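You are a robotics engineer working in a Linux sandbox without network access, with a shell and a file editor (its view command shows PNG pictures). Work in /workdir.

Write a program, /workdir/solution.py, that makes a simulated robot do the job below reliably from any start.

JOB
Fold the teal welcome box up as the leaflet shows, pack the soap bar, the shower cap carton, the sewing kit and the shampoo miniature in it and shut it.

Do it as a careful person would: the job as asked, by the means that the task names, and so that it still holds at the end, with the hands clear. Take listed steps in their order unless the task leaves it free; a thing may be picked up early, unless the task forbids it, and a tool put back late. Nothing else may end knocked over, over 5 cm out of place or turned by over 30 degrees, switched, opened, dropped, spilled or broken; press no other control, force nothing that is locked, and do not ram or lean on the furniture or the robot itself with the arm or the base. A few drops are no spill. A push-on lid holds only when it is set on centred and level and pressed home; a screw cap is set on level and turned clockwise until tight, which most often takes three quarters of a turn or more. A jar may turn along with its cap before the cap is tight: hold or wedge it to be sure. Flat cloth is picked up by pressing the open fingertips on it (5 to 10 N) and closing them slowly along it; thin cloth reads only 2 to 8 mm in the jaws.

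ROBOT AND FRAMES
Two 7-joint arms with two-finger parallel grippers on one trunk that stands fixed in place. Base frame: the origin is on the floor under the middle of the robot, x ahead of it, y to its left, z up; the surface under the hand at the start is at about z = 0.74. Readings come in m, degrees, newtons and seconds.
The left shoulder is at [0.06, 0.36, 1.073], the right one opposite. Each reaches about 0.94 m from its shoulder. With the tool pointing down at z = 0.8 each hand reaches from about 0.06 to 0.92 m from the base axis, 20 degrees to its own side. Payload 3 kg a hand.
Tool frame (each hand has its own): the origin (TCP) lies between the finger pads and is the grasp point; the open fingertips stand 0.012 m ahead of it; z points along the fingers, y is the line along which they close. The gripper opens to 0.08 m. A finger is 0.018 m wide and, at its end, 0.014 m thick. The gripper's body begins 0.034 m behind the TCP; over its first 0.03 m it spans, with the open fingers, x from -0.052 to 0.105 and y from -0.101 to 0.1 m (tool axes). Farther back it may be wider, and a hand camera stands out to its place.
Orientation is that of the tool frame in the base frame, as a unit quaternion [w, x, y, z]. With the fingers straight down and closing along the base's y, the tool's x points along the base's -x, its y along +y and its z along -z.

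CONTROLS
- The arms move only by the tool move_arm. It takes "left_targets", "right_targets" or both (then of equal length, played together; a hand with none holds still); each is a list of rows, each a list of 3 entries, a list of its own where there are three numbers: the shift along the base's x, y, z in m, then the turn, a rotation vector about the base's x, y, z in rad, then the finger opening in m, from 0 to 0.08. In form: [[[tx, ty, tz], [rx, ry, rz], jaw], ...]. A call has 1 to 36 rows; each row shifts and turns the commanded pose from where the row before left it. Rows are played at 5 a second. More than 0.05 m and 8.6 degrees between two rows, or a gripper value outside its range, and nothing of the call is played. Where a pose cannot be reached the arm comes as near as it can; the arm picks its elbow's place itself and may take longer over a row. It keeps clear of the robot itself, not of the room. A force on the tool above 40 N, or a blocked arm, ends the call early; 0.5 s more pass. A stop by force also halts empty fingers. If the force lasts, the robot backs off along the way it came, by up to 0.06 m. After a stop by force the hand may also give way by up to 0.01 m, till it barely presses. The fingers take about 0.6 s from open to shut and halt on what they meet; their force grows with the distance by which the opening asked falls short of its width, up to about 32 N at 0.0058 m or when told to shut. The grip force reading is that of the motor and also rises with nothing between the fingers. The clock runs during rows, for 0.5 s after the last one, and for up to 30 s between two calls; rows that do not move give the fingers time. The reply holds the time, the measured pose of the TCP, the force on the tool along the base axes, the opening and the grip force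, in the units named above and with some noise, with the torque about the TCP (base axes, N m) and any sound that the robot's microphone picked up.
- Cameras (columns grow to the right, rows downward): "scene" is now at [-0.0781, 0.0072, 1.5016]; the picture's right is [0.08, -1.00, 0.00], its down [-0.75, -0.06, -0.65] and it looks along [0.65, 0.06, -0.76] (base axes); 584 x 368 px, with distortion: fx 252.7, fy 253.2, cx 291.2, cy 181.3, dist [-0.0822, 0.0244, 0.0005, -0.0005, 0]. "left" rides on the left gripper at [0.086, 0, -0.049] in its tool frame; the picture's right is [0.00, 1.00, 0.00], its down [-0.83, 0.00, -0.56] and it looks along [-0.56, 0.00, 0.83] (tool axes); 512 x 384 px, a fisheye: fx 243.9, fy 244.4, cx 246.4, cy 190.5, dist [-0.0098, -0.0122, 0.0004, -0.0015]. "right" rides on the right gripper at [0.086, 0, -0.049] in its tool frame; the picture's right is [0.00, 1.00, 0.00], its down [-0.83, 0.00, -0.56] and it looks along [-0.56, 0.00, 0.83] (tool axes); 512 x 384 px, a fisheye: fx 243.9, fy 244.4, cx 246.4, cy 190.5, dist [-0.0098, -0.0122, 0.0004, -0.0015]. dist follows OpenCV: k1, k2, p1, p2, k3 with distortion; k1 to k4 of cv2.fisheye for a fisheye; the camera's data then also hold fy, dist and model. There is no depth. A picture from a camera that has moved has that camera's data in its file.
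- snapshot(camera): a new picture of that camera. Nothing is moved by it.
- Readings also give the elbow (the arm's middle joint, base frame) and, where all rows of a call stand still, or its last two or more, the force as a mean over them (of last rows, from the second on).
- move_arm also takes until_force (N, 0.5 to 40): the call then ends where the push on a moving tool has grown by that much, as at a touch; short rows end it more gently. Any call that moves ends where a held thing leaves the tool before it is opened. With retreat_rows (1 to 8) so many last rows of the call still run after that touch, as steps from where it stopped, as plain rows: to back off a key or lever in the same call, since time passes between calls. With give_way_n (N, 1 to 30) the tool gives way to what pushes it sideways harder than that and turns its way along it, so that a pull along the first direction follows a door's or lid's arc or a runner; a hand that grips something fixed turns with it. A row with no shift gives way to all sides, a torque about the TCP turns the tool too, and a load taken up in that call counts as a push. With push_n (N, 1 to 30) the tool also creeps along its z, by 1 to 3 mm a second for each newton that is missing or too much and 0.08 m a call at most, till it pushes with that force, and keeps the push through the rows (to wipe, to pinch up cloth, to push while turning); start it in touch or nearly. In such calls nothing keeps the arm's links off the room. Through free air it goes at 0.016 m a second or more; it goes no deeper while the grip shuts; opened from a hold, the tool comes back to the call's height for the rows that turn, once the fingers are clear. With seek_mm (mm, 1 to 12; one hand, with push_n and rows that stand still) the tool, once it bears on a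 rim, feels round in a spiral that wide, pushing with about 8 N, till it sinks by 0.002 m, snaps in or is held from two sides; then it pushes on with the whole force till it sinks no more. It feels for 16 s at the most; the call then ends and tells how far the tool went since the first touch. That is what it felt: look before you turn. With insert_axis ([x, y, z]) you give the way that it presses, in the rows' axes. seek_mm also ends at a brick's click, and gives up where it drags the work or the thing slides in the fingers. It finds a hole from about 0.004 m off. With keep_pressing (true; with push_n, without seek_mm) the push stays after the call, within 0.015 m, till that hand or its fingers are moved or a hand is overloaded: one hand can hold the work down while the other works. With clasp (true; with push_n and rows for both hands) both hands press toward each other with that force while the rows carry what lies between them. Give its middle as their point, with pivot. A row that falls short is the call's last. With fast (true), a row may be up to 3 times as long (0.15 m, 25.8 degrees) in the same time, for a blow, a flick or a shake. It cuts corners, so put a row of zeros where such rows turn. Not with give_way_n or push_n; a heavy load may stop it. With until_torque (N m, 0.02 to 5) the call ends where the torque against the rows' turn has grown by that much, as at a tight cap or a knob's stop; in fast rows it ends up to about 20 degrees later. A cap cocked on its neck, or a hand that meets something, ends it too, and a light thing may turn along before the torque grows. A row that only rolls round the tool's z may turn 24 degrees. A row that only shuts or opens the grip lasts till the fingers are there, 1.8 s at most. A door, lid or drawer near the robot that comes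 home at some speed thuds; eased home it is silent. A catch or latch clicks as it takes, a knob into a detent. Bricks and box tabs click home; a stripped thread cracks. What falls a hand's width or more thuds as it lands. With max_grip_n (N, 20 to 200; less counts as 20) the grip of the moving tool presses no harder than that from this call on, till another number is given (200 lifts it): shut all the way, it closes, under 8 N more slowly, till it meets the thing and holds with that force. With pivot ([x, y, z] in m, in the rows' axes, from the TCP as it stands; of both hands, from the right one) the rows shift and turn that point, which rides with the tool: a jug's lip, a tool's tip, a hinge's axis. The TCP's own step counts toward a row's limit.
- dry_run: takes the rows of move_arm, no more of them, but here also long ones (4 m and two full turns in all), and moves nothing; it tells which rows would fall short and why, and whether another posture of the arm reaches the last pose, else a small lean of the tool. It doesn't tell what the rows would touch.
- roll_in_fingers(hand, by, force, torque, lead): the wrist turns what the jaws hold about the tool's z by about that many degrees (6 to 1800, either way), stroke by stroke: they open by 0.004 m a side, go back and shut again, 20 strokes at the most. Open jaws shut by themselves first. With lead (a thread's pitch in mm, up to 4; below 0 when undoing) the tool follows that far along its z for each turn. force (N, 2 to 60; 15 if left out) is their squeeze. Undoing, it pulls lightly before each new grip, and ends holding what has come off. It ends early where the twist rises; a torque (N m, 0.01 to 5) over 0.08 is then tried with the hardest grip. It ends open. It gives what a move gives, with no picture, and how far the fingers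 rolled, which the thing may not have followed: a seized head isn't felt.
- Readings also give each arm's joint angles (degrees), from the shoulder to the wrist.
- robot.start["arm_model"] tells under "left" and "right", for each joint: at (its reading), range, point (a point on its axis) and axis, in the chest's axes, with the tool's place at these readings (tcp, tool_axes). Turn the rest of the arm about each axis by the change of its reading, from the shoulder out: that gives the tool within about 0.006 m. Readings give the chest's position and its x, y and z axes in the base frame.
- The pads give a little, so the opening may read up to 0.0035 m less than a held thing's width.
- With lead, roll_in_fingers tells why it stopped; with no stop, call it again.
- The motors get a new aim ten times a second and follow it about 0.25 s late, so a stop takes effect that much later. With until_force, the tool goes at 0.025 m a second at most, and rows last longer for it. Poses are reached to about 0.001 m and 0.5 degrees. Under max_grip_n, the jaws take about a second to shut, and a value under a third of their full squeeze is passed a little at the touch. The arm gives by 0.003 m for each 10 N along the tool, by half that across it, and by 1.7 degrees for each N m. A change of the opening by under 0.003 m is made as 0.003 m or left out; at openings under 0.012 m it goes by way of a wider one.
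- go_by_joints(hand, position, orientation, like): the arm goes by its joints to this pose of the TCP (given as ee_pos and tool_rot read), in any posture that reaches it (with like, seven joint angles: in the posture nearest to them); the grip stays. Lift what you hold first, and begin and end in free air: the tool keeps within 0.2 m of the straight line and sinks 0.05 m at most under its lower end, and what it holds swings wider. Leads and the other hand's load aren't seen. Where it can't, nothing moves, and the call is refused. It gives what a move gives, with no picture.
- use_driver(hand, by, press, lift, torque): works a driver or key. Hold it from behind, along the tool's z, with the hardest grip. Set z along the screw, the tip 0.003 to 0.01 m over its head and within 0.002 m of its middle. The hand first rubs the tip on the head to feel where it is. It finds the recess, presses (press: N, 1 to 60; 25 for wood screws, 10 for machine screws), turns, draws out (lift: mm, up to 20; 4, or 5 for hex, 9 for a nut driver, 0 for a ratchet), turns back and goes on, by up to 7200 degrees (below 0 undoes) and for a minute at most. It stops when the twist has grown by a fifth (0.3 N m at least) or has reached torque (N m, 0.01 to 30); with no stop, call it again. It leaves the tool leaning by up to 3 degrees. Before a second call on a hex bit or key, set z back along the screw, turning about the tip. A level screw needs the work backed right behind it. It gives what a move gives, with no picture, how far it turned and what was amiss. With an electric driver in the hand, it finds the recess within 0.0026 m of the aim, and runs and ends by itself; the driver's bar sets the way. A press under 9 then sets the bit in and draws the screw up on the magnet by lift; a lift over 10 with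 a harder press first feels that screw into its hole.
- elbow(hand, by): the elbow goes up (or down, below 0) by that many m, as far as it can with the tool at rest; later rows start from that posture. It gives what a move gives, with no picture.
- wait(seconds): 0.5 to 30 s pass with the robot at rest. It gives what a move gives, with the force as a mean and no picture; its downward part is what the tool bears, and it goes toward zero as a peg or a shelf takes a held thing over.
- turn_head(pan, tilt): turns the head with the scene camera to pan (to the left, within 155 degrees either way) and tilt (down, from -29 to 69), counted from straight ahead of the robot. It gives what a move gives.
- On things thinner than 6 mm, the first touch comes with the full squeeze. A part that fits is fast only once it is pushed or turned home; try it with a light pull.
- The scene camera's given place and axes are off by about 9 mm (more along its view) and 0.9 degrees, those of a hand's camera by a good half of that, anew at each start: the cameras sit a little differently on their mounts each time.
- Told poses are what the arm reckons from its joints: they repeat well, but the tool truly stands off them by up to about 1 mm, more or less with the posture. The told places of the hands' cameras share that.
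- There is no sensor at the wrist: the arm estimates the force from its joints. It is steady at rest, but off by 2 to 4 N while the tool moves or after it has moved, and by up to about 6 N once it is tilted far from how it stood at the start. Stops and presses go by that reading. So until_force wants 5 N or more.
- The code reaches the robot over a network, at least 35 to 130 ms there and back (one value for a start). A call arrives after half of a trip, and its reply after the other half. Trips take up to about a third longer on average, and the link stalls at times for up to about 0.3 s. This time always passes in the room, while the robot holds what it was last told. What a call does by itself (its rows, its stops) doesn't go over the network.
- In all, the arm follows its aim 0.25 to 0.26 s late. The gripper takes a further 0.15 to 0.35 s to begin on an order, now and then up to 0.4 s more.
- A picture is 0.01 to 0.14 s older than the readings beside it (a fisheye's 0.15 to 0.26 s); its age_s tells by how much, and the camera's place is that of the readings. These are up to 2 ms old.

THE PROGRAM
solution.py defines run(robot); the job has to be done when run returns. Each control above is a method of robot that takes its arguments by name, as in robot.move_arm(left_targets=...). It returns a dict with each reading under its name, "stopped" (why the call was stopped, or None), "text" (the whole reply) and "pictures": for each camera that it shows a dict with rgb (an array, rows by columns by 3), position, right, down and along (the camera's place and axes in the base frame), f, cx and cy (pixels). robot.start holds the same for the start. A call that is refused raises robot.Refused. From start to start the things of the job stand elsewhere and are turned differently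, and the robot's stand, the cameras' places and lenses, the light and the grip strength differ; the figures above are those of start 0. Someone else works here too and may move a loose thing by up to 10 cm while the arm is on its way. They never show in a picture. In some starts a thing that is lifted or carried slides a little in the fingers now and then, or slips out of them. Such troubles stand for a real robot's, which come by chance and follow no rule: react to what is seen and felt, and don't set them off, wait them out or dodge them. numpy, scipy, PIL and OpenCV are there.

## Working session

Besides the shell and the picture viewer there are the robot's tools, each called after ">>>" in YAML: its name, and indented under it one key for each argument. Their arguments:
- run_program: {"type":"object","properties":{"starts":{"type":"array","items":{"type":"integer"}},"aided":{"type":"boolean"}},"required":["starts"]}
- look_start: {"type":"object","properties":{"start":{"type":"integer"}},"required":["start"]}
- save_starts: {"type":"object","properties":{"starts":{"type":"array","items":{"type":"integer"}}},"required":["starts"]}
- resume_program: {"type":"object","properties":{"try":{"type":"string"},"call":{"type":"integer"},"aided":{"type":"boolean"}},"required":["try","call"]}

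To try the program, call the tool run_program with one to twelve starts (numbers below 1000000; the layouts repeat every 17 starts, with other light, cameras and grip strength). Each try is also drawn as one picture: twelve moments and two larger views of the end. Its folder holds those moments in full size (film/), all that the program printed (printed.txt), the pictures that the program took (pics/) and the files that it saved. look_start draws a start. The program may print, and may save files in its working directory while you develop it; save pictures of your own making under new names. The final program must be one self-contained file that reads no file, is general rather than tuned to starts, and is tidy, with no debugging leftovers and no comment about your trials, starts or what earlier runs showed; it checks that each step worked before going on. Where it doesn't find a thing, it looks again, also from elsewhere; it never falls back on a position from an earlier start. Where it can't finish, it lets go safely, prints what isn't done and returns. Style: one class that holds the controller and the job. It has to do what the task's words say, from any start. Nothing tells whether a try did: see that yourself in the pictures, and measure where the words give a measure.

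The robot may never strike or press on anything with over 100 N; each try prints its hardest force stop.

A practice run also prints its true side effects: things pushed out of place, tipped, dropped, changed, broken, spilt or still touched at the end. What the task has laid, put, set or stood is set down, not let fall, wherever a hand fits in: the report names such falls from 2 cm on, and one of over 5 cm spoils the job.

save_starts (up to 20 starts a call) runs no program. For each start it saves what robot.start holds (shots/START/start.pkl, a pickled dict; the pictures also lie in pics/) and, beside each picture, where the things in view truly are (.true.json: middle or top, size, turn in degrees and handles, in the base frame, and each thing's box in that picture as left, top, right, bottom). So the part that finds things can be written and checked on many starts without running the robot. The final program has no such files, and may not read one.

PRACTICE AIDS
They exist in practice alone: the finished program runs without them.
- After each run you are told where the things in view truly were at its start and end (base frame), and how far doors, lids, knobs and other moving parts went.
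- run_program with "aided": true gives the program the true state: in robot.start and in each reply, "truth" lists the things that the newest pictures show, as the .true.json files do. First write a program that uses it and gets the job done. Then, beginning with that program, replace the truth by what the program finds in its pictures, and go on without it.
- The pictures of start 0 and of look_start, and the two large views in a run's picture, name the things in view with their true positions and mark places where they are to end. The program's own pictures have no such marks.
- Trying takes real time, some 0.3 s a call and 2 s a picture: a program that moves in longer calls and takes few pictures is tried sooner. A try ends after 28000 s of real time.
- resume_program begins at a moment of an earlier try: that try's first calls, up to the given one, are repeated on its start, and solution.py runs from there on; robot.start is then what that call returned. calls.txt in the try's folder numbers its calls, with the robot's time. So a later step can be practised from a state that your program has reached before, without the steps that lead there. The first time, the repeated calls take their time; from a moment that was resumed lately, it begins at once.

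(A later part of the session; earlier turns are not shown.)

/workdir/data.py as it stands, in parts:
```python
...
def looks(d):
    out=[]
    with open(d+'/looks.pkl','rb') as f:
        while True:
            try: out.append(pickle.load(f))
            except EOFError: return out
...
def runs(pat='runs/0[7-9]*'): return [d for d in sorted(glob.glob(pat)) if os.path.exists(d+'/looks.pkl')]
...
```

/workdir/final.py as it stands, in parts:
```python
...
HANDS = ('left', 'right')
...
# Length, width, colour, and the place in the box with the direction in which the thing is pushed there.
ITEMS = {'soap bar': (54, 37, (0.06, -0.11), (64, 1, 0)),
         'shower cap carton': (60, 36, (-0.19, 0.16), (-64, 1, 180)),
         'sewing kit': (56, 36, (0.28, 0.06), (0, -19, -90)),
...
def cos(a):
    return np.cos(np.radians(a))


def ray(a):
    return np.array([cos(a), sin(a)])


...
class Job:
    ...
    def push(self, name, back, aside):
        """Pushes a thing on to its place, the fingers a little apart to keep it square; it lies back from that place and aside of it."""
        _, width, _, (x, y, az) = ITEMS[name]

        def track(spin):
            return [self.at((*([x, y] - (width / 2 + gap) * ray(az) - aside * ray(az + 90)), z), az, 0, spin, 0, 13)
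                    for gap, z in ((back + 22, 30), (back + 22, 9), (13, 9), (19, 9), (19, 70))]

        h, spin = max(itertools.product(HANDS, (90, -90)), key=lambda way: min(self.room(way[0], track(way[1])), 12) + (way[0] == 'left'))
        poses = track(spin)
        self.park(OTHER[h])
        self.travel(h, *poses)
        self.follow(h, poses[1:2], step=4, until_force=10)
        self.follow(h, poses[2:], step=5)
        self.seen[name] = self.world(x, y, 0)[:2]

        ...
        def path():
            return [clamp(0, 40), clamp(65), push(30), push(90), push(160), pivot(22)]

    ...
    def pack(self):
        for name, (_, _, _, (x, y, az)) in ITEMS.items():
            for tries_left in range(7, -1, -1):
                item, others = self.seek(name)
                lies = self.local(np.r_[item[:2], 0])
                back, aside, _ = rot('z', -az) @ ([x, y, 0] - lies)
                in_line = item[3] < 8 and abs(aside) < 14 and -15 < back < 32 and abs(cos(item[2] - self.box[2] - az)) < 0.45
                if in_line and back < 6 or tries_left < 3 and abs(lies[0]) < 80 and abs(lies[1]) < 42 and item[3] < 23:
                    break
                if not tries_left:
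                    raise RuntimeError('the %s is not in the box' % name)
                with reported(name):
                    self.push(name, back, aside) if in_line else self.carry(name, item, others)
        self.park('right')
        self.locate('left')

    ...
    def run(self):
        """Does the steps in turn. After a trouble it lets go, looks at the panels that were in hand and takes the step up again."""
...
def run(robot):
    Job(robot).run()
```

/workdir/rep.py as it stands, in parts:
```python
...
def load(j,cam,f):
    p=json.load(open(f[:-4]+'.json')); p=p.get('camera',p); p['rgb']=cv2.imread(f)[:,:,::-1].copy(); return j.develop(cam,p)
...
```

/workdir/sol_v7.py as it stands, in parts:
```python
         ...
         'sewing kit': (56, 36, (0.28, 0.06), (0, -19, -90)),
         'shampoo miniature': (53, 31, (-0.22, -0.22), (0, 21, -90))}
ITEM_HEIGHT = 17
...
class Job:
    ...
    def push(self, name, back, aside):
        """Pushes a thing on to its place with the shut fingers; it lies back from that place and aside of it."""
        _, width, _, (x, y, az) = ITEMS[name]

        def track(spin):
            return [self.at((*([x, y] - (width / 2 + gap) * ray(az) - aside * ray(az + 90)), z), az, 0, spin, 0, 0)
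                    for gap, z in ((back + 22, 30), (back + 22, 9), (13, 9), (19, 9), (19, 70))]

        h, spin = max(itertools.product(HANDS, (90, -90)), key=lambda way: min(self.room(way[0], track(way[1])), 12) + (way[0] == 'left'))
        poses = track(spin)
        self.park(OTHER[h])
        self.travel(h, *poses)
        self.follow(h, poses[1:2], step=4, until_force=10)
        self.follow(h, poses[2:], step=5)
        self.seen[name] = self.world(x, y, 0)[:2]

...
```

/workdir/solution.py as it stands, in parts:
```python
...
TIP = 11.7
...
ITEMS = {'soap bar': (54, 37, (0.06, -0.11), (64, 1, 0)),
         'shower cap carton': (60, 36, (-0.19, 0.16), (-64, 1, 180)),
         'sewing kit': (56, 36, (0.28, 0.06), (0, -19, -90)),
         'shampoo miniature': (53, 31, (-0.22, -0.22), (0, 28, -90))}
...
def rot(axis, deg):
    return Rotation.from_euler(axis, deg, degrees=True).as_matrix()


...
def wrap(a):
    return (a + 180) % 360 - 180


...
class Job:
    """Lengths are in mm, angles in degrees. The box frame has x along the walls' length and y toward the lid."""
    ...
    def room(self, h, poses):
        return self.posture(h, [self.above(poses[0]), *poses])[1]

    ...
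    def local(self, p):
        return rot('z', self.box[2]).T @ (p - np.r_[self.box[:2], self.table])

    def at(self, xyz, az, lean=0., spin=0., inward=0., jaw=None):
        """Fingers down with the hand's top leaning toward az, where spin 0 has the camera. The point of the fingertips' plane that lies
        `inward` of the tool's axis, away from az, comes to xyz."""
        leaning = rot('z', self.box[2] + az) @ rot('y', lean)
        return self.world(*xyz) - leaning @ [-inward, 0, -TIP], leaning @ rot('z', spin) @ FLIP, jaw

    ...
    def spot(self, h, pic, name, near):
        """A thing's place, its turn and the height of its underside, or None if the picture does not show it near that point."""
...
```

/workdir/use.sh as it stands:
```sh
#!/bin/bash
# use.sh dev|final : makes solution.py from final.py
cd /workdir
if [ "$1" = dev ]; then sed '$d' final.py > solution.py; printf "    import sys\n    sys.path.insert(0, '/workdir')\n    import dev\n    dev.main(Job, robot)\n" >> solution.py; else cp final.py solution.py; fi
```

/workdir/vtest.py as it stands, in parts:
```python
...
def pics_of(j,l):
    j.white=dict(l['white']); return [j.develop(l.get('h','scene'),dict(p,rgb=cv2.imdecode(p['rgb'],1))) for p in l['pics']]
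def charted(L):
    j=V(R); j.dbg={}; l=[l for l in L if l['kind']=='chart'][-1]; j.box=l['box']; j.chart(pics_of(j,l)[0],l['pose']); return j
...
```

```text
truly, parts that move: teal welcome box lid turns from 90 (shut) to 0 (open) degrees: -0 at the start, -0 to 93.2 on the way, 93.1 at the end; teal welcome box lid flap turns from 90 (shut) to 0 (open) degrees: -0 at the start, -0 to 100.6 on the way, 84.6 at the end; teal welcome box back wall turns from 90 (shut) to 0 (open) degrees: -0 at the start, -0 to 90.6 on the way, 86.9 at the end; teal welcome box left lid wing turns from 90 (shut) to 0 (open) degrees: 0 at the start, 0 to 161.2 on the way, 95.5 at the end; teal welcome box right lid wing turns from 90 (shut) to 0 (open) degrees: 0 at the start, 0 to 163.6 on the way, 95.9 at the end; teal welcome box left back ear turns from 90 (shut) to 0 (open) degrees: 0 at the start, -62.5 to 145.9 on the way, 89.3 at the end; teal welcome box right back ear turns from 90 (shut) to 0 (open) degrees: 0 at the start, -57 to 146.9 on the way, 89.3 at the end; teal welcome box left side turns from 90 (shut) to 0 (open) degrees: 0 at the start, 0 to 155.5 on the way, 90.6 at the end
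The right side: the edge slipped off the pad.
The left side: the edge slipped off the pad.
The left lid wing: the edge slipped off the pad.
The right lid wing: the edge slipped off the pad.
The lid flap: the edge slipped off the pad.
The lid flap: the edge slipped off the pad.
The lid flap: the edge slipped off the pad.
The shampoo miniature: the left hand was stopped.
The shampoo miniature: the left hand was stopped.
The shampoo miniature: the left hand was stopped.
The shampoo miniature: the left hand was stopped.
The shampoo miniature: the left hand was stopped.
The shampoo miniature: the left hand was stopped.
Trouble while trying to pack the four things: the shampoo miniature is not in the box.
The shampoo miniature: the left hand was stopped.
The shampoo miniature: the left hand was stopped.
The shampoo miniature: the right hand was stopped.
The shampoo miniature: the left hand was stopped.
The shampoo miniature: the right hand was stopped.
The shampoo miniature: the right hand was stopped.
The shampoo miniature: the right hand was stopped.
Trouble while trying to pack the four things: the shampoo miniature is not in the box.
The shampoo miniature: the right hand was stopped.
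The shampoo miniature: the right hand was stopped.
The shampoo miniature: the right hand was stopped.
Trouble while trying to shut the lid: the lid does not stay shut.
Trouble while trying to shut the lid: the lid does not stay shut.
Trouble while trying to shut the lid: the lid does not stay shut.
Trouble while trying to shut the lid: the lid does not stay shut.
Trouble while trying to shut the lid: the lid does not stay shut.
The box is folded, packed and shut.

start 190: the program ran to its end; ended at 2497 s after 1397 calls; force stops 8, the hardest at 40 N; side effects: none; picture: runs/093_start190/film.png
truly, at the start (base frame, m): teal welcome box middle [0.417, -0.181, 0.741], turned 89.0 degrees; soap bar middle [0.442, 0.247, 0.752], turned 32.0 degrees; teal welcome box inside top [0.416, -0.181, 0.743], turned 89.0 degrees; shower cap carton middle [0.525, 0.292, 0.752], turned 23.0 degrees; sewing kit middle [0.483, 0.173, 0.752], turned 25.0 degrees; shampoo miniature middle [0.564, 0.217, 0.752], turned 34.0 degrees; box leaflet middle [0.847, -0.099, 0.873], turned -100.0 degrees; teal welcome box inner wall middle [0.544, -0.184, 0.741], turned to 0.0 degrees (shut 90.0, open 0.0); teal welcome box wall top middle [0.521, -0.183, 0.741], turned to 0.0 degrees (shut 90.0, open 0.0); amenity tray middle [0.504, 0.232, 0.745], turned 28.0 degrees; teal welcome box right front ear middle [0.501, -0.066, 0.741], turned to 0.0 degrees (shut 90.0, open 0.0); teal welcome box front wall middle [0.497, -0.183, 0.741], turned to 0.0 degrees (shut 90.0, open 0.0); teal welcome box left front ear middle [0.497, -0.3, 0.741], turned to 0.0 degrees (shut 90.0, open 0.0); teal welcome box right side middle [0.42, -0.064, 0.741], turned to -0.0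 degrees (shut 90.0, open 0.0); teal welcome box left side middle [0.415, -0.298, 0.741], turned to -0.0 degrees (shut 90.0, open 0.0); teal welcome box right back ear middle [0.341, -0.063, 0.741], turned to 0.0 degrees (shut 90.0, open 0.0)
truly, at the end (base frame, m): teal welcome box middle [0.502, -0.202, 0.741], turned -162.0 degrees; soap bar middle [0.436, -0.222, 0.751], turned 110.0 degrees; teal welcome box back wall middle [0.521, -0.26, 0.762], turned to 85.5 degrees (shut 90.0, open 0.0); teal welcome box right lid wing middle [0.417, -0.234, 0.78], turned to 95.0 degrees (shut 90.0, open 0.0); teal welcome box right side middle [0.411, -0.232, 0.762], turned to 90.8 degrees (shut 90.0, open 0.0); teal welcome box lid middle [0.505, -0.211, 0.794], turned to 82.0 degrees (shut 90.0, open 0.0); amenity tray middle [0.504, 0.232, 0.745], turned 28.0 degrees; plant bay light switch middle [0.81, -0.655, 1.084], turned to 18.0 degrees (shut 0.0, open 18.0); teal welcome box lid flap middle [0.488, -0.158, 0.79], turned to 91.1 degrees (shut 90.0, open 0.0); teal welcome box left lid wing middle [0.589, -0.178, 0.78], turned to 97.1 degrees (shut 90.0, open 0.0); teal welcome box wall top middle [0.485, -0.149, 0.783], turned to 79.6 degrees (shut 90.0, open 0.0); teal welcome box inner wall middle [0.486, -0.153, 0.764], turned to 99.2 degrees (shut 90.0, open 0.0); teal welcome box front wall middle [0.484, -0.146, 0.762], turned to 89.3 degrees (shut 90.0, open 0.0); teal welcome box left side middle [0.594, -0.173, 0.762], turned to 91.0 degrees (shut 90.0, open 0.0)
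truly, parts that move: teal welcome box inner wall turns from 90 (shut) to 0 (open) degrees: 0 at the start, -1.1 to 109.2 on the way, 99.2 at the end; teal welcome box wall top turns from 90 (shut) to 0 (open) degrees: 0 at the start, -0.2 to 98.4 on the way, 79.6 at the end; teal welcome box right front ear turns from 90 (shut) to 0 (open) degrees: 0 at the start, -76.6 to 146.6 on the way, 89.5 at the end; teal welcome box front wall turns from 90 (shut) to 0 (open) degrees: 0 at the start, -1.4 to 90.7 on the way, 89.3 at the end; teal welcome box left front ear turns from 90 (shut) to 0 (open) degrees: 0 at the start, -61 to 144.9 on the way, 89.5 at the end; teal welcome box right side turns from 90 (shut) to 0 (open) degrees: -0 at the start, -0 to 159.9 on the way, 90.8 at the end; teal welcome box left side turns from 90 (shut) to 0 (open) degrees: -0 at the start, -0 to 155.1 on the way, 91 at the end; teal welcome box right back ear turns from 90 (shut) to 0 (open) degrees: 0 at the start, -76.5 to 146.4 on the way, 89.3 at the end
The right side: the right hand was stopped.
The right side: the right hand was stopped.
The right side: the right hand was stopped.
The right side: the right hand was stopped.
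The right side: the right hand was stopped.
Trouble while trying to turn the ears in: the right hand was stopped.
The left lid wing: the right hand was stopped.
The right lid wing: the right hand was stopped.
The lid flap: the edge slipped off the pad.
Trouble while trying to shut the lid: the lid does not stay shut.
Trouble while trying to shut the lid: the lid does not stay shut.
Trouble while trying to shut the lid: the lid does not stay shut.
Trouble while trying to shut the lid: the lid does not stay shut.
Trouble while trying to shut the lid: the lid does not stay shut.
Trouble while trying to shut the lid: the lid does not stay shut.
Not done: shut the lid.

start 191: the program ran to its end; ended at 2242 s after 1234 calls; force stops 0; side effects: none; picture: runs/093_start191/film.png
truly, at the start (base frame, m): teal welcome box middle [0.496, -0.241, 0.741], turned -175.0 degrees; soap bar middle [0.632, 0.102, 0.752], turned 163.0 degrees; teal welcome box inside top [0.496, -0.242, 0.743], turned -175.0 degrees; shower cap carton middle [0.544, 0.136, 0.752], turned 154.0 degrees; sewing kit middle [0.662, 0.181, 0.752], turned 156.0 degrees; shampoo miniature middle [0.576, 0.214, 0.752], turned 165.0 degrees; teal welcome box left back ear middle [0.619, -0.308, 0.741], turned to 0.0 degrees (shut 90.0, open 0.0); teal welcome box left side middle [0.612, -0.23, 0.741], turned to 0.0 degrees (shut 90.0, open 0.0); teal welcome box back wall middle [0.503, -0.32, 0.741], turned to -0.0 degrees (shut 90.0, open 0.0); teal welcome box left lid wing middle [0.617, -0.387, 0.741], turned to 0.0 degrees (shut 90.0, open 0.0); teal welcome box lid middle [0.51, -0.394, 0.741], turned to -0.0 degrees (shut 90.0, open 0.0); teal welcome box left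 front ear middle [0.604, -0.149, 0.741], turned to -0.0 degrees (shut 90.0, open 0.0); teal welcome box front wall middle [0.488, -0.161, 0.741], turned to -0.0 degrees (shut 90.0, open 0.0); teal welcome box wall top middle [0.486, -0.137, 0.741], turned to 0.0 degrees (shut 90.0, open 0.0); teal welcome box lid flap middle [0.516, -0.464, 0.741], turned to -0.0 degrees (shut 90.0, open 0.0); teal welcome box inner wall middle [0.484, -0.114, 0.741], turned to 0.0 degrees (shut 90.0, open 0.0)
truly, at the end (base frame, m): teal welcome box middle [0.54, -0.193, 0.741], turned -162.0 degrees; teal welcome box right lid wing middle [0.455, -0.224, 0.78], turned to 95.8 degrees (shut 90.0, open 0.0); teal welcome box back wall middle [0.559, -0.251, 0.762], turned to 85.5 degrees (shut 90.0, open 0.0); teal welcome box right side middle [0.448, -0.223, 0.762], turned to 90.5 degrees (shut 90.0, open 0.0); teal welcome box lid middle [0.543, -0.202, 0.794], turned to 81.8 degrees (shut 90.0, open 0.0); teal welcome box lid flap middle [0.526, -0.149, 0.79], turned to 91.1 degrees (shut 90.0, open 0.0); teal welcome box wall top middle [0.523, -0.14, 0.783], turned to 79.6 degrees (shut 90.0, open 0.0); teal welcome box inner wall middle [0.524, -0.143, 0.764], turned to 99.2 degrees (shut 90.0, open 0.0); teal welcome box left lid wing middle [0.627, -0.169, 0.78], turned to 95.8 degrees (shut 90.0, open 0.0); teal welcome box front wall middle [0.522, -0.136, 0.762], turned to 89.3 degrees (shut 90.0, open 0.0); teal welcome box left side middle [0.632, -0.163, 0.762], turned to 90.6 degrees (shut 90.0, open 0.0)
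truly, parts that move: teal welcome box left back ear turns from 90 (shut) to 0 (open) degrees: 0 at the start, -53.7 to 144.7 on the way, 89.3 at the end; teal welcome box left side turns from 90 (shut) to 0 (open) degrees: 0 at the start, 0 to 153 on the way, 90.6 at the end; teal welcome box back wall turns from 90 (shut) to 0 (open) degrees: -0 at the start, -0.4 to 90.6 on the way, 85.5 at the end; teal welcome box left lid wing turns from 90 (shut) to 0 (open) degrees: 0 at the start, 0 to 161.6 on the way, 95.8 at the end; teal welcome box lid turns from 90 (shut) to 0 (open) degrees: -0 at the start, -0 to 82.2 on the way, 81.8 at the end; teal welcome box left front ear turns from 90 (shut) to 0 (open) degrees: -0 at the start, -53.8 to 145.5 on the way, 89.5 at the end; teal welcome box front wall turns from 90 (shut) to 0 (open) degrees: -0 at the start, -0 to 91 on the way, 89.3 at the end; teal welcome box wall top turns from 90 (shut) to 0 (open) degrees: 0 at the start, -0.2 to 98.5 on the way, 79.6 at the end
The lid flap: the edge slipped off the pad.
The soap bar: the left hand was stopped.
Trouble while trying to shut the lid: the lid does not stay shut.
Trouble while trying to shut the lid: the lid does not stay shut.
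Trouble while trying to shut the lid: the lid does not stay shut.
Trouble while trying to shut the lid: the lid does not stay shut.
Trouble while trying to shut the lid: the lid does not stay shut.
Trouble while trying to shut the lid: the lid does not stay shut.
Not done: shut the lid.

start 192: the program ran to its end; ended at 2781 s after 1465 calls; force stops 0; side effects: none; picture: runs/093_start192/film.png
truly, at the start (base frame, m): teal welcome box middle [0.605, -0.351, 0.741], turned -9.0 degrees; soap bar middle [0.594, 0.169, 0.752], turned -49.0 degrees; teal welcome box inside top [0.605, -0.35, 0.743], turned -9.0 degrees; shower cap carton middle [0.651, 0.094, 0.752], turned -58.0 degrees; sewing kit middle [0.527, 0.118, 0.752], turned -56.0 degrees; shampoo miniature middle [0.582, 0.044, 0.752], turned -47.0 degrees; teal welcome box back wall middle [0.618, -0.272, 0.741], turned to -0.0 degrees (shut 90.0, open 0.0); teal welcome box front wall middle [0.592, -0.43, 0.741], turned to -0.0 degrees (shut 90.0, open 0.0); teal welcome box right side middle [0.721, -0.37, 0.741], turned to 0.0 degrees (shut 90.0, open 0.0); teal welcome box left side middle [0.489, -0.332, 0.741], turned to 0.0 degrees (shut 90.0, open 0.0); teal welcome box wall top middle [0.588, -0.453, 0.741], turned to 0.0 degrees (shut 90.0, open 0.0); teal welcome box right back ear middle [0.733, -0.292, 0.741], turned to 0.0 degrees (shut 90.0, open 0.0); teal welcome box left back ear middle [0.503, -0.254, 0.741], turned to 0.0 degrees (shut 90.0, open 0.0); teal welcome box lid middle [0.63, -0.199, 0.741], turned to -0.0 degrees (shut 90.0, open 0.0); teal welcome box inner wall middle [0.584, -0.477, 0.741], turned to 0.0 degrees (shut 90.0, open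 0.0); teal welcome box right front ear middle [0.707, -0.45, 0.741], turned to -0.0 degrees (shut 90.0, open 0.0)
truly, at the end (base frame, m): teal welcome box middle [0.547, -0.201, 0.741], turned -156.0 degrees; teal welcome box right lid wing middle [0.465, -0.241, 0.779], turned to 94.3 degrees (shut 90.0, open 0.0); teal welcome box right side middle [0.459, -0.24, 0.762], turned to 90.4 degrees (shut 90.0, open 0.0); teal welcome box back wall middle [0.571, -0.257, 0.762], turned to 85.6 degrees (shut 90.0, open 0.0); teal welcome box lid middle [0.55, -0.209, 0.794], turned to 82.5 degrees (shut 90.0, open 0.0); teal welcome box lid flap middle [0.528, -0.158, 0.789], turned to 91.1 degrees (shut 90.0, open 0.0); teal welcome box wall top middle [0.524, -0.15, 0.783], turned to 79.7 degrees (shut 90.0, open 0.0); teal welcome box inner wall middle [0.526, -0.153, 0.764], turned to 99.2 degrees (shut 90.0, open 0.0); teal welcome box front wall middle [0.523, -0.147, 0.762], turned to 89.3 degrees (shut 90.0, open 0.0); teal welcome box left lid wing middle [0.629, -0.169, 0.78], turned to 106.3 degrees (shut 90.0, open 0.0)
truly, parts that move: teal welcome box back wall turns from 90 (shut) to 0 (open) degrees: -0 at the start, -0.4 to 90.6 on the way, 85.6 at the end; teal welcome box front wall turns from 90 (shut) to 0 (open) degrees: -0 at the start, -0 to 90.7 on the way, 89.3 at the end; teal welcome box right side turns from 90 (shut) to 0 (open) degrees: 0 at the start, 0 to 152.5 on the way, 90.4 at the end; teal welcome box left side turns from 90 (shut) to 0 (open) degrees: 0 at the start, 0 to 153.1 on the way, 90.5 at the end; teal welcome box wall top turns from 90 (shut) to 0 (open) degrees: 0 at the start, -0.2 to 98.3 on the way, 79.7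 at the end; teal welcome box right back ear turns from 90 (shut) to 0 (open) degrees: 0 at the start, -52.2 to 144.7 on the way, 89.2 at the end; teal welcome box left back ear turns from 90 (shut) to 0 (open) degrees: 0 at the start, -54.5 to 146.6 on the way, 89.2 at the end; teal welcome box lid turns from 90 (shut) to 0 (open) degrees: -0 at the start, -0 to 82.8 on the way, 82.5 at the end
The lid flap: the edge slipped off the pad.
The sewing kit: the left hand was stopped.
The shampoo miniature: the right hand was stopped.
The shampoo miniature: the right hand was stopped.
The shampoo miniature: the right hand was stopped.
The shampoo miniature: the right hand was stopped.
The shampoo miniature: the right hand was stopped.
The shampoo miniature: the right hand was stopped.
Trouble while trying to pack the four things: the shampoo miniature is not in the box.
The shampoo miniature: the right hand was stopped.
The shampoo miniature: the right hand was stopped.
The shampoo miniature: the right hand was stopped.
The shampoo miniature: the right hand was stopped.
The shampoo miniature: the right hand was stopped.
The shampoo miniature: the right hand was stopped.
The shampoo miniature: the right hand was stopped.
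Trouble while trying to pack the four things: the shampoo miniature is not in the box.
The shampoo miniature: the right hand was stopped.
The shampoo miniature: the right hand was stopped.
The shampoo miniature: the right hand was stopped.
The shampoo miniature: the right hand was stopped.
Trouble while trying to shut the lid: the lid does not stay shut.
Trouble while trying to shut the lid: the lid does not stay shut.
Trouble while trying to shut the lid: the lid does not stay shut.
Trouble while trying to shut the lid: the lid does not stay shut.
Trouble while trying to shut the lid: the lid does not stay shut.
Trouble while trying to shut the lid: the lid does not stay shut.
Not done: shut the lid.

start 193: the program ran to its end; ended at 2233 s after 1255 calls; force stops 1, the hardest at 40 N; side effects: none; picture: runs/093_start193/film.png
truly, at the start (base frame, m): teal welcome box middle [0.572, -0.337, 0.741], turned -147.0 degrees; soap bar middle [0.609, 0.032, 0.752], turned -156.0 degrees; teal welcome box inside top [0.573, -0.338, 0.743], turned -147.0 degrees; shower cap carton middle [0.521, -0.001, 0.752], turned -165.0 degrees; sewing kit middle [0.58, 0.111, 0.752], turned -163.0 degrees; shampoo miniature middle [0.493, 0.08, 0.752], turned -154.0 degrees; amenity tray middle [0.551, 0.056, 0.745], turned -160.0 degrees; teal welcome box front wall middle [0.529, -0.27, 0.741], turned to -0.0 degrees (shut 90.0, open 0.0); teal welcome box wall top middle [0.516, -0.25, 0.741], turned to 0.0 degrees (shut 90.0, open 0.0); teal welcome box right front ear middle [0.43, -0.331, 0.741], turned to -0.0 degrees (shut 90.0, open 0.0); teal welcome box inner wall middle [0.503, -0.23, 0.741], turned to 0.0 degrees (shut 90.0, open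 0.0); teal welcome box right side middle [0.473, -0.4, 0.741], turned to 0.0 degrees (shut 90.0, open 0.0); teal welcome box back wall middle [0.615, -0.404, 0.741], turned to -0.0 degrees (shut 90.0, open 0.0); teal welcome box right back ear middle [0.516, -0.466, 0.741], turned to 0.0 degrees (shut 90.0, open 0.0); teal welcome box left front ear middle [0.627, -0.205, 0.741], turned to -0.0 degrees (shut 90.0, open 0.0); teal welcome box left side middle [0.671, -0.274, 0.741], turned to 0.0 degrees (shut 90.0, open 0.0)
truly, at the end (base frame, m): teal welcome box middle [0.513, -0.215, 0.741], turned -160.0 degrees; teal welcome box right lid wing middle [0.43, -0.25, 0.778], turned to 96.9 degrees (shut 90.0, open 0.0); teal welcome box back wall middle [0.534, -0.272, 0.762], turned to 85.8 degrees (shut 90.0, open 0.0); teal welcome box right side middle [0.423, -0.248, 0.762], turned to 90.1 degrees (shut 90.0, open 0.0); teal welcome box lid middle [0.516, -0.223, 0.792], turned to 83.5 degrees (shut 90.0, open 0.0); teal welcome box lid flap middle [0.497, -0.171, 0.786], turned to 91.1 degrees (shut 90.0, open 0.0); teal welcome box wall top middle [0.494, -0.162, 0.783], turned to 81.1 degrees (shut 90.0, open 0.0); teal welcome box left lid wing middle [0.596, -0.188, 0.779], turned to 112.0 degrees (shut 90.0, open 0.0); teal welcome box front wall middle [0.493, -0.159, 0.762], turned to 89.3 degrees (shut 90.0, open 0.0); teal welcome box left side middle [0.604, -0.181, 0.762], turned to 89.6 degrees (shut 90.0, open 0.0)
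truly, parts that move: teal welcome box front wall turns from 90 (shut) to 0 (open) degrees: -0 at the start, -0 to 91.4 on the way, 89.3 at the end; teal welcome box wall top turns from 90 (shut) to 0 (open) degrees: 0 at the start, -0.2 to 97.5 on the way, 81.1 at the end; teal welcome box right front ear turns from 90 (shut) to 0 (open) degrees: -0 at the start, -59 to 141.6 on the way, 89.5 at the end; teal welcome box inner wall turns from 90 (shut) to 0 (open) degrees: 0 at the start, -0.1 to 101.1 on the way, 97.7 at the end; teal welcome box right side turns from 90 (shut) to 0 (open) degrees: 0 at the start, 0 to 154.4 on the way, 90.1 at the end; teal welcome box back wall turns from 90 (shut) to 0 (open) degrees: -0 at the start, -0.1 to 90.7 on the way, 85.8 at the end; teal welcome box right back ear turns from 90 (shut) to 0 (open) degrees: 0 at the start, -59 to 147.1 on the way, 89.2 at the end; teal welcome box left front ear turns from 90 (shut) to 0 (open) degrees: -0 at the start, -59.8 to 148.2 on the way, 89.5 at the end
The right side: the right hand was stopped.
Trouble while trying to shut the lid: the lid does not stay shut.
Trouble while trying to shut the lid: the lid does not stay shut.
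Trouble while trying to shut the lid: the lid does not stay shut.
Trouble while trying to shut the lid: the lid does not stay shut.
Trouble while trying to shut the lid: the lid does not stay shut.
Trouble while trying to shut the lid: the lid does not stay shut.
Not done: shut the lid.
```

```bash
cd /workdir && cp sol_v7.py final.py && ./use.sh final
python3 - <<'E'
import glob,os,subprocess,shutil
fs=[]
for d in sorted(glob.glob('runs/093_start*')):
    L=sorted((int(os.path.basename(f).split('_')[0]),f) for f in glob.glob(d+'/pics/*_left.png'))
    k=max(i for i in range(len(L)-1) if 55<L[i+1][0]-L[i][0]<90)
    t='/tmp/s%s.png'%d[-3:]; shutil.copy(L[k-1][1],t); fs.append(t)
subprocess.run(['python3','tile.py','/tmp/all093.png','4','1.25','110,60,410,310']+fs)
E
cat tile.py
```

```text
import sys,cv2,numpy as np
# tile.py out cols scale x0,y0,x1,y1 files...
out,cols,sc,box=sys.argv[1],int(sys.argv[2]),float(sys.argv[3]),sys.argv[4]
ims=[]
for f in sys.argv[5:]:
    im=cv2.imread(f)
    if box!='-': x0,y0,x1,y1=map(int,box.split(',')); im=im[y0:y1,x0:x1]
    im=cv2.resize(im,None,fx=sc,fy=sc,interpolation=cv2.INTER_CUBIC); cv2.putText(im,f.split('/')[-1][:-4],(3,14),0,0.45,(0,255,255),1); ims.append(im)
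H=max(i.shape[0] for i in ims);W=max(i.shape[1] for i in ims)
ims=[cv2.copyMakeBorder(i,0,H-i.shape[0],0,W-i.shape[1],0) for i in ims]
while len(ims)%cols: ims.append(ims[0]*0)
cv2.imwrite(out,np.vstack([np.hstack(ims[i:i+cols]) for i in range(0,len(ims),cols)]))
```

View /tmp/all093.png

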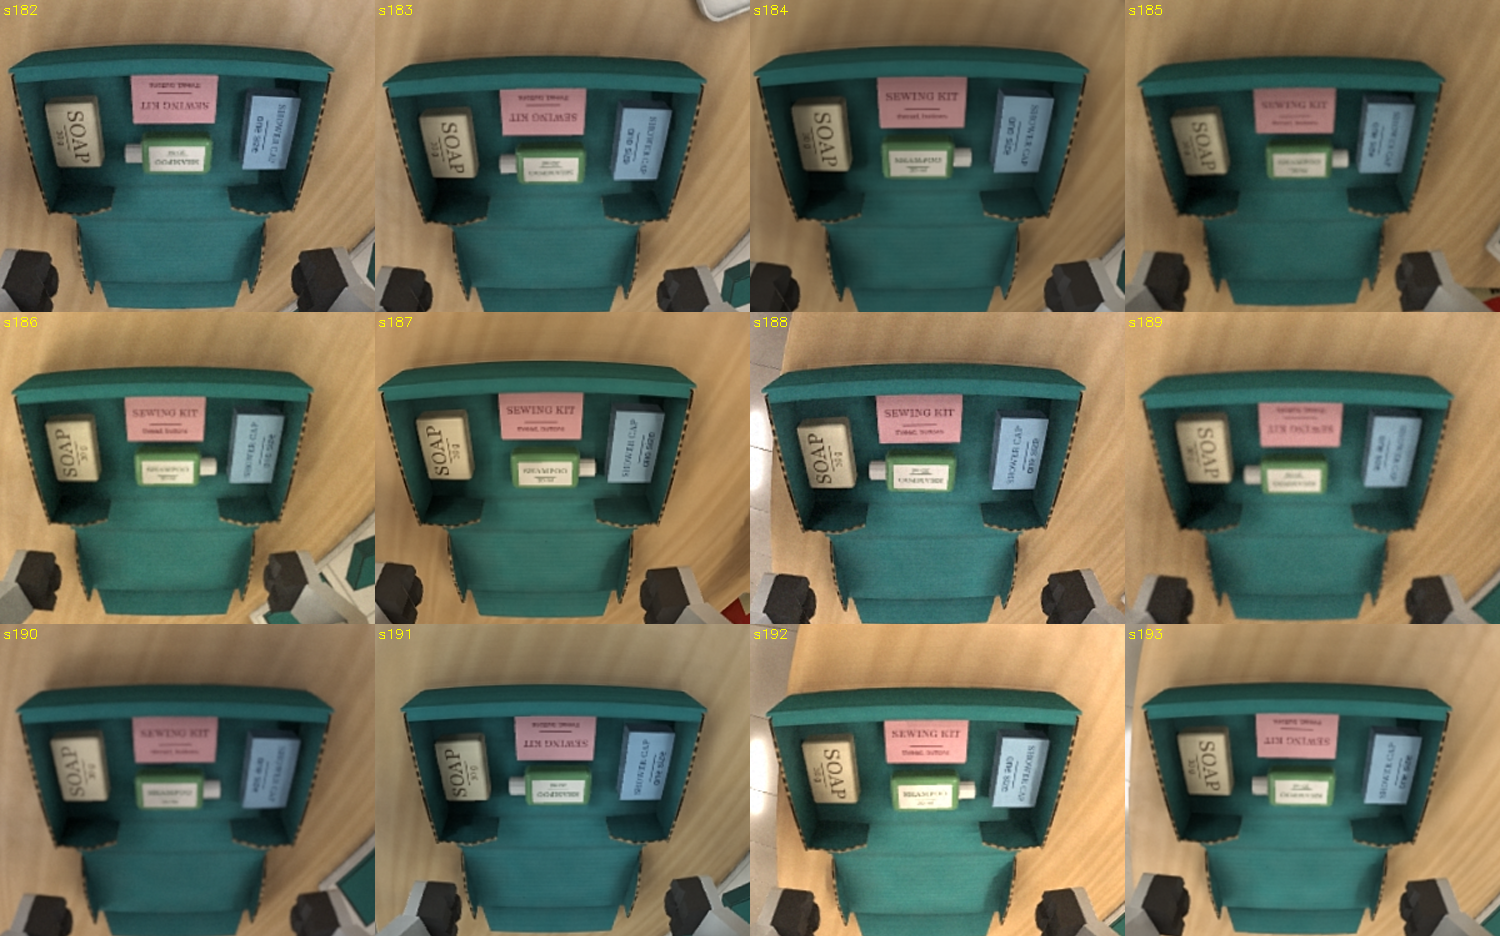

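```bash
cd /workdir && cat > /tmp/bias.py <<'E'
import sys; sys.path.insert(0,'/workdir')
import solution
from vtest import *
import collections
acc=collections.defaultdict(list)
for d in data.runs('runs/086*')+data.runs('runs/091*'):
    L=data.looks(d); I=[l for l in L if l['kind']=='item']
    if not I: continue
    j=charted(L)
    for l in I[:40]:
        if not l['name'].startswith(sys.argv[1]): continue
        j.mount=dict(l['mount']); pic=pics_of(j,l)[0]; t=pic['T'].get(l['name']); x=j.spot(l['h'],pic,l['name'],l['near'])
        if t is None or x is None: continue
        c=np.array(t['centre'])*1000; M=rot('z',-t['yaw'])[:2,:2]
        e=M@(x[:2]-c[:2]); cam=M@(pic['origin'][:2]-c[:2]); boxed=np.linalg.norm(c[:2]-l['box'][:2])<100
        kind='box' if boxed else 'close' if pic['origin'][2]<j.table+140 else 'far'
        acc[kind].append((*e,*cam,x[3],wrap(2*(x[2]-t['yaw']))/2))
print(t['size'])
for k,v in acc.items():
    v=np.array(v); print(k,len(v),'mean',v.mean(0),'sd',v.std(0))
    for a in (0,1):
        p=np.polyfit(v[:,2+a],v[:,a],1); print('   axis',a,'slope %.3f offset %.1f rest %.1f'%(*p,np.std(v[:,a]-np.polyval(p,v[:,2+a]))))
E
for n in shampoo soap shower sewing; do echo $n; python3 /tmp/bias.py $n; done
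```

```text
shampoo
[0.064, 0.032, 0.017]
far 22 mean [ -5.9   0.1  -5.8 -26.8   3.5   0. ] sd [ 2.2  1.  83.8 77.8  0.   2.1]
   axis 0 slope -0.023 offset -6.1 rest 1.1
   axis 1 slope -0.008 offset -0.1 rest 0.8
close 22 mean [-7.4  0.2  9.7  0.6  3.5  0. ] sd [ 3.9  0.9 85.   3.3  0.   0.7]
   axis 0 slope -0.045 offset -6.9 rest 0.7
   axis 1 slope 0.005 offset 0.2 rest 0.9
box 40 mean [ -5.8   0.2 -18.3   4.1   3.5   0.3] sd [ 0.8  0.9 57.4 20.2  0.   0.6]
   axis 0 slope -0.006 offset -5.9 rest 0.8
   axis 1 slope 0.021 offset 0.1 rest 0.7
soap
[0.054, 0.037, 0.017]
far 24 mean [ -0.4   0.2  29.1 -65.2   3.5   0.2] sd [ 0.9  0.7 83.6 80.4  0.   0.7]
   axis 0 slope -0.001 offset -0.4 rest 0.8
   axis 1 slope 0.003 offset 0.4 rest 0.7
close 24 mean [ -0.1   0.8 -22.5  -5.2   3.5   0.2] sd [ 2.5  4.2 79.4 20.6  0.   0.8]
   axis 0 slope -0.018 offset -0.5 rest 2.1
   axis 1 slope 0.016 offset 0.9 rest 4.1
box 40 mean [ -0.4   0.3  -6.1 -16.8   3.5   1. ] sd [ 0.7  1.5 18.4 53.7  0.   0.8]
   axis 0 slope 0.009 offset -0.3 rest 0.7
   axis 1 slope -0.015 offset 0.1 rest 1.3
shower
[0.06, 0.036, 0.017]
far 25 mean [ -0.1   0.2   1.5 -12.    3.5   0.1] sd [ 0.9  0.6 82.4 85.9  0.   0.4]
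   axis 0 slope -0.007 offset -0.1 rest 0.7
   axis 1 slope -0.001 offset 0.2 rest 0.6
close 25 mean [  0.5   0.3 -17.2   0.3   3.5   0. ] sd [ 1.9  1.  84.2  1.3  0.   0.4]
   axis 0 slope -0.020 offset 0.1 rest 0.8
   axis 1 slope 0.253 offset 0.2 rest 0.9
box 40 mean [ -0.3   0.2  -5.5 -16.8   3.5  -0.1] sd [ 0.7  0.6 17.9 53.8  0.   0.5]
   axis 0 slope 0.001 offset -0.3 rest 0.7
   axis 1 slope -0.001 offset 0.2 rest 0.6
sewing
[0.056, 0.036, 0.016]
far 22 mean [ -0.2   0.1  -5.3 -27.    3.5  -0.1] sd [ 0.8  0.8 84.1 80.8  0.   0.6]
   axis 0 slope -0.006 offset -0.2 rest 0.6
   axis 1 slope 0.004 offset 0.1 rest 0.7
close 22 mean [-0.2 -0.3 23.4  0.3  3.5 -0.1] sd [ 1.4  1.  82.6  1.2  0.   0.5]
   axis 0 slope -0.015 offset 0.1 rest 0.7
   axis 1 slope 0.502 offset -0.5 rest 0.7
box 40 mean [ -0.2   0.  -11.7   3.9   3.5  -0.8] sd [ 0.6  0.8 55.4 20.3  0.   0.8]
   axis 0 slope -0.004 offset -0.2 rest 0.5
   axis 1 slope 0.016 offset -0.0 rest 0.7
```

```bash
cd /workdir && python3 - <<'E'
s=open('final.py').read()
def rep(a,b):
    global s
    assert s.count(a)==1,a
    s=s.replace(a,b)
rep("(64, 1, 0))","(63, 1, 0))")
rep("(-64, 1, 180))","(-63, 1, 180))")
rep("(0, 21, -90))}","(0, 25, -90))}")
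rep('"""Pushes a thing on to its place with the shut fingers; it lies back from that place and aside of it."""',
    '"""Pushes a thing on to its place with both fingers abreast, which squares it; it lies back from that place and aside of it."""')
rep("aside * ray(az + 90)), z), az, 0, spin, 0, 0)","aside * ray(az + 90)), z), az, 0, spin, 0, 14)")
rep("((back + 22, 30), (back + 22, 9), (13, 9), (19, 9), (19, 70))","((back + 22, 30), (back + 22, 9), (9.5, 9), (16, 9), (16, 70))")
rep("h, spin = max(itertools.product(HANDS, (90, -90)), key=lambda way: min(","h, spin = max(itertools.product(HANDS, (0, 180)), key=lambda way: min(")
rep("""                in_line = item[3] < 8 and abs(aside) < 14 and -15 < back < 32 and abs(cos(item[2] - self.box[2] - az)) < 0.45
                if in_line and back < 6 or tries_left < 3""","""                skew = abs(cos(item[2] - self.box[2] - az))
                in_line = item[3] < 8 and abs(aside) < 14 and -15 < back < 32 and skew < 0.45
                if in_line and back < 6 and skew < 0.15 or tries_left < 3""")
open('final.py','w').write(s)
E
diff sol_v7.py final.py; awk '{ if (length($0)>m) m=length($0) } END {print m}' final.py; cat fake.py | head -30; cat exp.py
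```

```text
28,29c28,29
< ITEMS = {'soap bar': (54, 37, (0.06, -0.11), (64, 1, 0)),
<          'shower cap carton': (60, 36, (-0.19, 0.16), (-64, 1, 180)),
---
> ITEMS = {'soap bar': (54, 37, (0.06, -0.11), (63, 1, 0)),
>          'shower cap carton': (60, 36, (-0.19, 0.16), (-63, 1, 180)),
31c31
<          'shampoo miniature': (53, 31, (-0.22, -0.22), (0, 21, -90))}
---
>          'shampoo miniature': (53, 31, (-0.22, -0.22), (0, 25, -90))}
1000c1000
<         """Pushes a thing on to its place with the shut fingers; it lies back from that place and aside of it."""
---
>         """Pushes a thing on to its place with both fingers abreast, which squares it; it lies back from that place and aside of it."""
1004,1005c1004,1005
<             return [self.at((*([x, y] - (width / 2 + gap) * ray(az) - aside * ray(az + 90)), z), az, 0, spin, 0, 0)
<                     for gap, z in ((back + 22, 30), (back + 22, 9), (13, 9), (19, 9), (19, 70))]
---
>             return [self.at((*([x, y] - (width / 2 + gap) * ray(az) - aside * ray(az + 90)), z), az, 0, spin, 0, 14)
>                     for gap, z in ((back + 22, 30), (back + 22, 9), (9.5, 9), (16, 9), (16, 70))]
1007c1007
<         h, spin = max(itertools.product(HANDS, (90, -90)), key=lambda way: min(self.room(way[0], track(way[1])), 12) + (way[0] == 'left'))
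---
>         h, spin = max(itertools.product(HANDS, (0, 180)), key=lambda way: min(self.room(way[0], track(way[1])), 12) + (way[0] == 'left'))
1206,1207c1206,1208
<                 in_line = item[3] < 8 and abs(aside) < 14 and -15 < back < 32 and abs(cos(item[2] - self.box[2] - az)) < 0.45
<                 if in_line and back < 6 or tries_left < 3 and abs(lies[0]) < 80 and abs(lies[1]) < 42 and item[3] < 23:
---
>                 skew = abs(cos(item[2] - self.box[2] - az))
>                 in_line = item[3] < 8 and abs(aside) < 14 and -15 < back < 32 and skew < 0.45
>                 if in_line and back < 6 and skew < 0.15 or tries_left < 3 and abs(lies[0]) < 80 and abs(lies[1]) < 42 and item[3] < 23:
149
"""Dry check against a robot that only follows its rows. usage: fake.py layout..."""
import pickle,numpy as np,sys,lib,dev,solution,lay,os,data,time
from solution import *
from scipy.spatial.transform import Rotation as Rot
OLD={data.number(d)%17:d for d in data.runs('runs/07*')}
class F:
    Refused=KeyError
    def __init__(s,N):
        s.start=pickle.load(open(f'shots/{N}/start.pkl','rb')); s.d=dict(s.start); s.d['text']='';s.d['stopped']=None
        if N in OLD: s.d['pictures']['scene']=data.first(OLD[N])['pic']
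    def move_arm(s,**k):
        s.d=dict(s.d)
        for h in('left','right'):
            for t,w,j in k.get(h+'_targets',[]):
                assert np.linalg.norm(t)<=.05 and np.degrees(np.linalg.norm(w))<=8.6 and 0<=j<=.08,(t,w,j)
                s.d[h+'_ee_pos']=list(np.add(s.d[h+'_ee_pos'],t)); s.d[h+'_tool_rot']=lib.R2q(Rot.from_rotvec(w).as_matrix()@lib.q2R(s.d[h+'_tool_rot'])); s.d[h+'_grip_width']=max(j,s.least); s.d[h+'_grasp_force']=10; s.d[h+'_ft_force']=[0,0,25]; s.d['text']='click, click'
        return s.d
    least=0.0027
    def go_by_joints(s,hand,position,orientation,like):
        s.d=dict(s.d); s.d[hand+'_ee_pos']=position; s.d[hand+'_tool_rot']=orientation; s.d[hand+'_joint angles']=like; return s.d
    def __getattr__(s,k): return lambda **kw: s.d
make=dev.make
for N in map(int,sys.argv[1:]):
    f=F(N); T=lay.things(N); where={n:np.r_[np.array(T[n]['centre'][:2])*1000,T[n]['yaw'],3.5] for n in ITEMS}; views=[]
    def make2(Job):
        D=make(Job)
        class E(D):
            def note(s): pass
            def fit(s,h,pics,pose,names=()):
                s.mount[h]=np.zeros(6)
j.run()
```

```bash
cd /workdir && ./use.sh final && python3 - <<'E'
import pickle,numpy as np,itertools
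from solution import *
np.set_printoptions(precision=1,suppress=True)
class R: start=pickle.load(open('/workdir/shots/7/start.pkl','rb'))
j=Job(R)
for box in ([540,-190,200],[502,-179,203],[520,-230,195],[560,-215,205]):
    j.box=np.array(box,float)
    for name,(_,width,_,(x,y,az)) in ITEMS.items():
        def track(spin,back=19):
            return [j.at((*([x, y] - (width / 2 + gap) * ray(az)), z), az, 0, spin, 0, 14) for gap, z in ((back + 22, 30), (back + 22, 9), (9.5, 9), (16, 9), (16, 70))]
        t=track(0); B=rot('z',box[2]).T
        print(box,name[:7],'tips',j.local(t[1][0])-[0,0,TIP],'->',j.local(t[2][0])-[0,0,TIP],'closing axis',B@t[2][1][:,1],{(h[0],s):round(j.room(h,track(s))) for h in HANDS for s in (0,180)})
E
./use.sh dev
```

```text
[540, -190, 200] soap ba tips [3.5 1.  9. ] -> [35.  1.  9.] closing axis [ 0. -1.  0.] {('l', 0): 30, ('l', 180): 30, ('r', 0): 26, ('r', 180): 26}
[540, -190, 200] shower  tips [-4.  1.  9.] -> [-35.5   1.    9. ] closing axis [-0.  1.  0.] {('l', 0): 30, ('l', 180): 30, ('r', 0): 27, ('r', 180): 27}
[540, -190, 200] sewing  tips [-0. 40.  9.] -> [-0.   8.5  9. ] closing axis [-1.  0.  0.] {('l', 0): 30, ('l', 180): 22, ('r', 0): 27, ('r', 180): 27}
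[540, -190, 200] shampoo tips [-0.  81.5  9. ] -> [-0. 50.  9.] closing axis [-1.  0.  0.] {('l', 0): -28, ('l', 180): -27, ('r', 0): 27, ('r', 180): 27}
[502, -179, 203] soap ba tips [3.5 1.  9. ] -> [35.  1.  9.] closing axis [-0. -1.  0.] {('l', 0): 30, ('l', 180): 30, ('r', 0): 24, ('r', 180): 24}
[502, -179, 203] shower  tips [-4.  1.  9.] -> [-35.5   1.    9. ] closing axis [0. 1. 0.] {('l', 0): 30, ('l', 180): 30, ('r', 0): 26, ('r', 180): 26}
[502, -179, 203] sewing  tips [ 0. 40.  9.] -> [0.  8.5 9. ] closing axis [-1. -0.  0.] {('l', 0): 30, ('l', 180): 30, ('r', 0): 26, ('r', 180): 26}
[502, -179, 203] shampoo tips [ 0.  81.5  9. ] -> [-0. 50.  9.] closing axis [-1. -0.  0.] {('l', 0): 30, ('l', 180): 26, ('r', 0): 26, ('r', 180): 26}
[520, -230, 195] soap ba tips [3.5 1.  9. ] -> [35.  1.  9.] closing axis [-0. -1.  0.] {('l', 0): 30, ('l', 180): 30, ('r', 0): 24, ('r', 180): 24}
[520, -230, 195] shower  tips [-4.  1.  9.] -> [-35.5   1.    9. ] closing axis [0. 1. 0.] {('l', 0): 30, ('l', 180): 30, ('r', 0): 26, ('r', 180): 26}
[520, -230, 195] sewing  tips [-0. 40.  9.] -> [-0.   8.5  9. ] closing axis [-1.  0.  0.] {('l', 0): 24, ('l', 180): 20, ('r', 0): 26, ('r', 180): 26}
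[520, -230, 195] shampoo tips [-0.  81.5  9. ] -> [ 0. 50.  9.] closing axis [-1.  0.  0.] {('l', 0): -204, ('l', 180): -205, ('r', 0): 26, ('r', 180): 26}
[560, -215, 205] soap ba tips [3.5 1.  9. ] -> [35.  1.  9.] closing axis [-0. -1.  0.] {('l', 0): 30, ('l', 180): 30, ('r', 0): 26, ('r', 180): 26}
[560, -215, 205] shower  tips [-4.  1.  9.] -> [-35.5   1.    9. ] closing axis [-0.  1.  0.] {('l', 0): 30, ('l', 180): 30, ('r', 0): 29, ('r', 180): 28}
[560, -215, 205] sewing  tips [-0. 40.  9.] -> [-0.   8.5  9. ] closing axis [-1. -0.  0.] {('l', 0): 3, ('l', 180): 3, ('r', 0): 28, ('r', 180): 28}
[560, -215, 205] shampoo tips [-0.  81.5  9. ] -> [-0. 50.  9.] closing axis [-1. -0.  0.] {('l', 0): -331, ('l', 180): -332, ('r', 0): 28, ('r', 180): 28}
```

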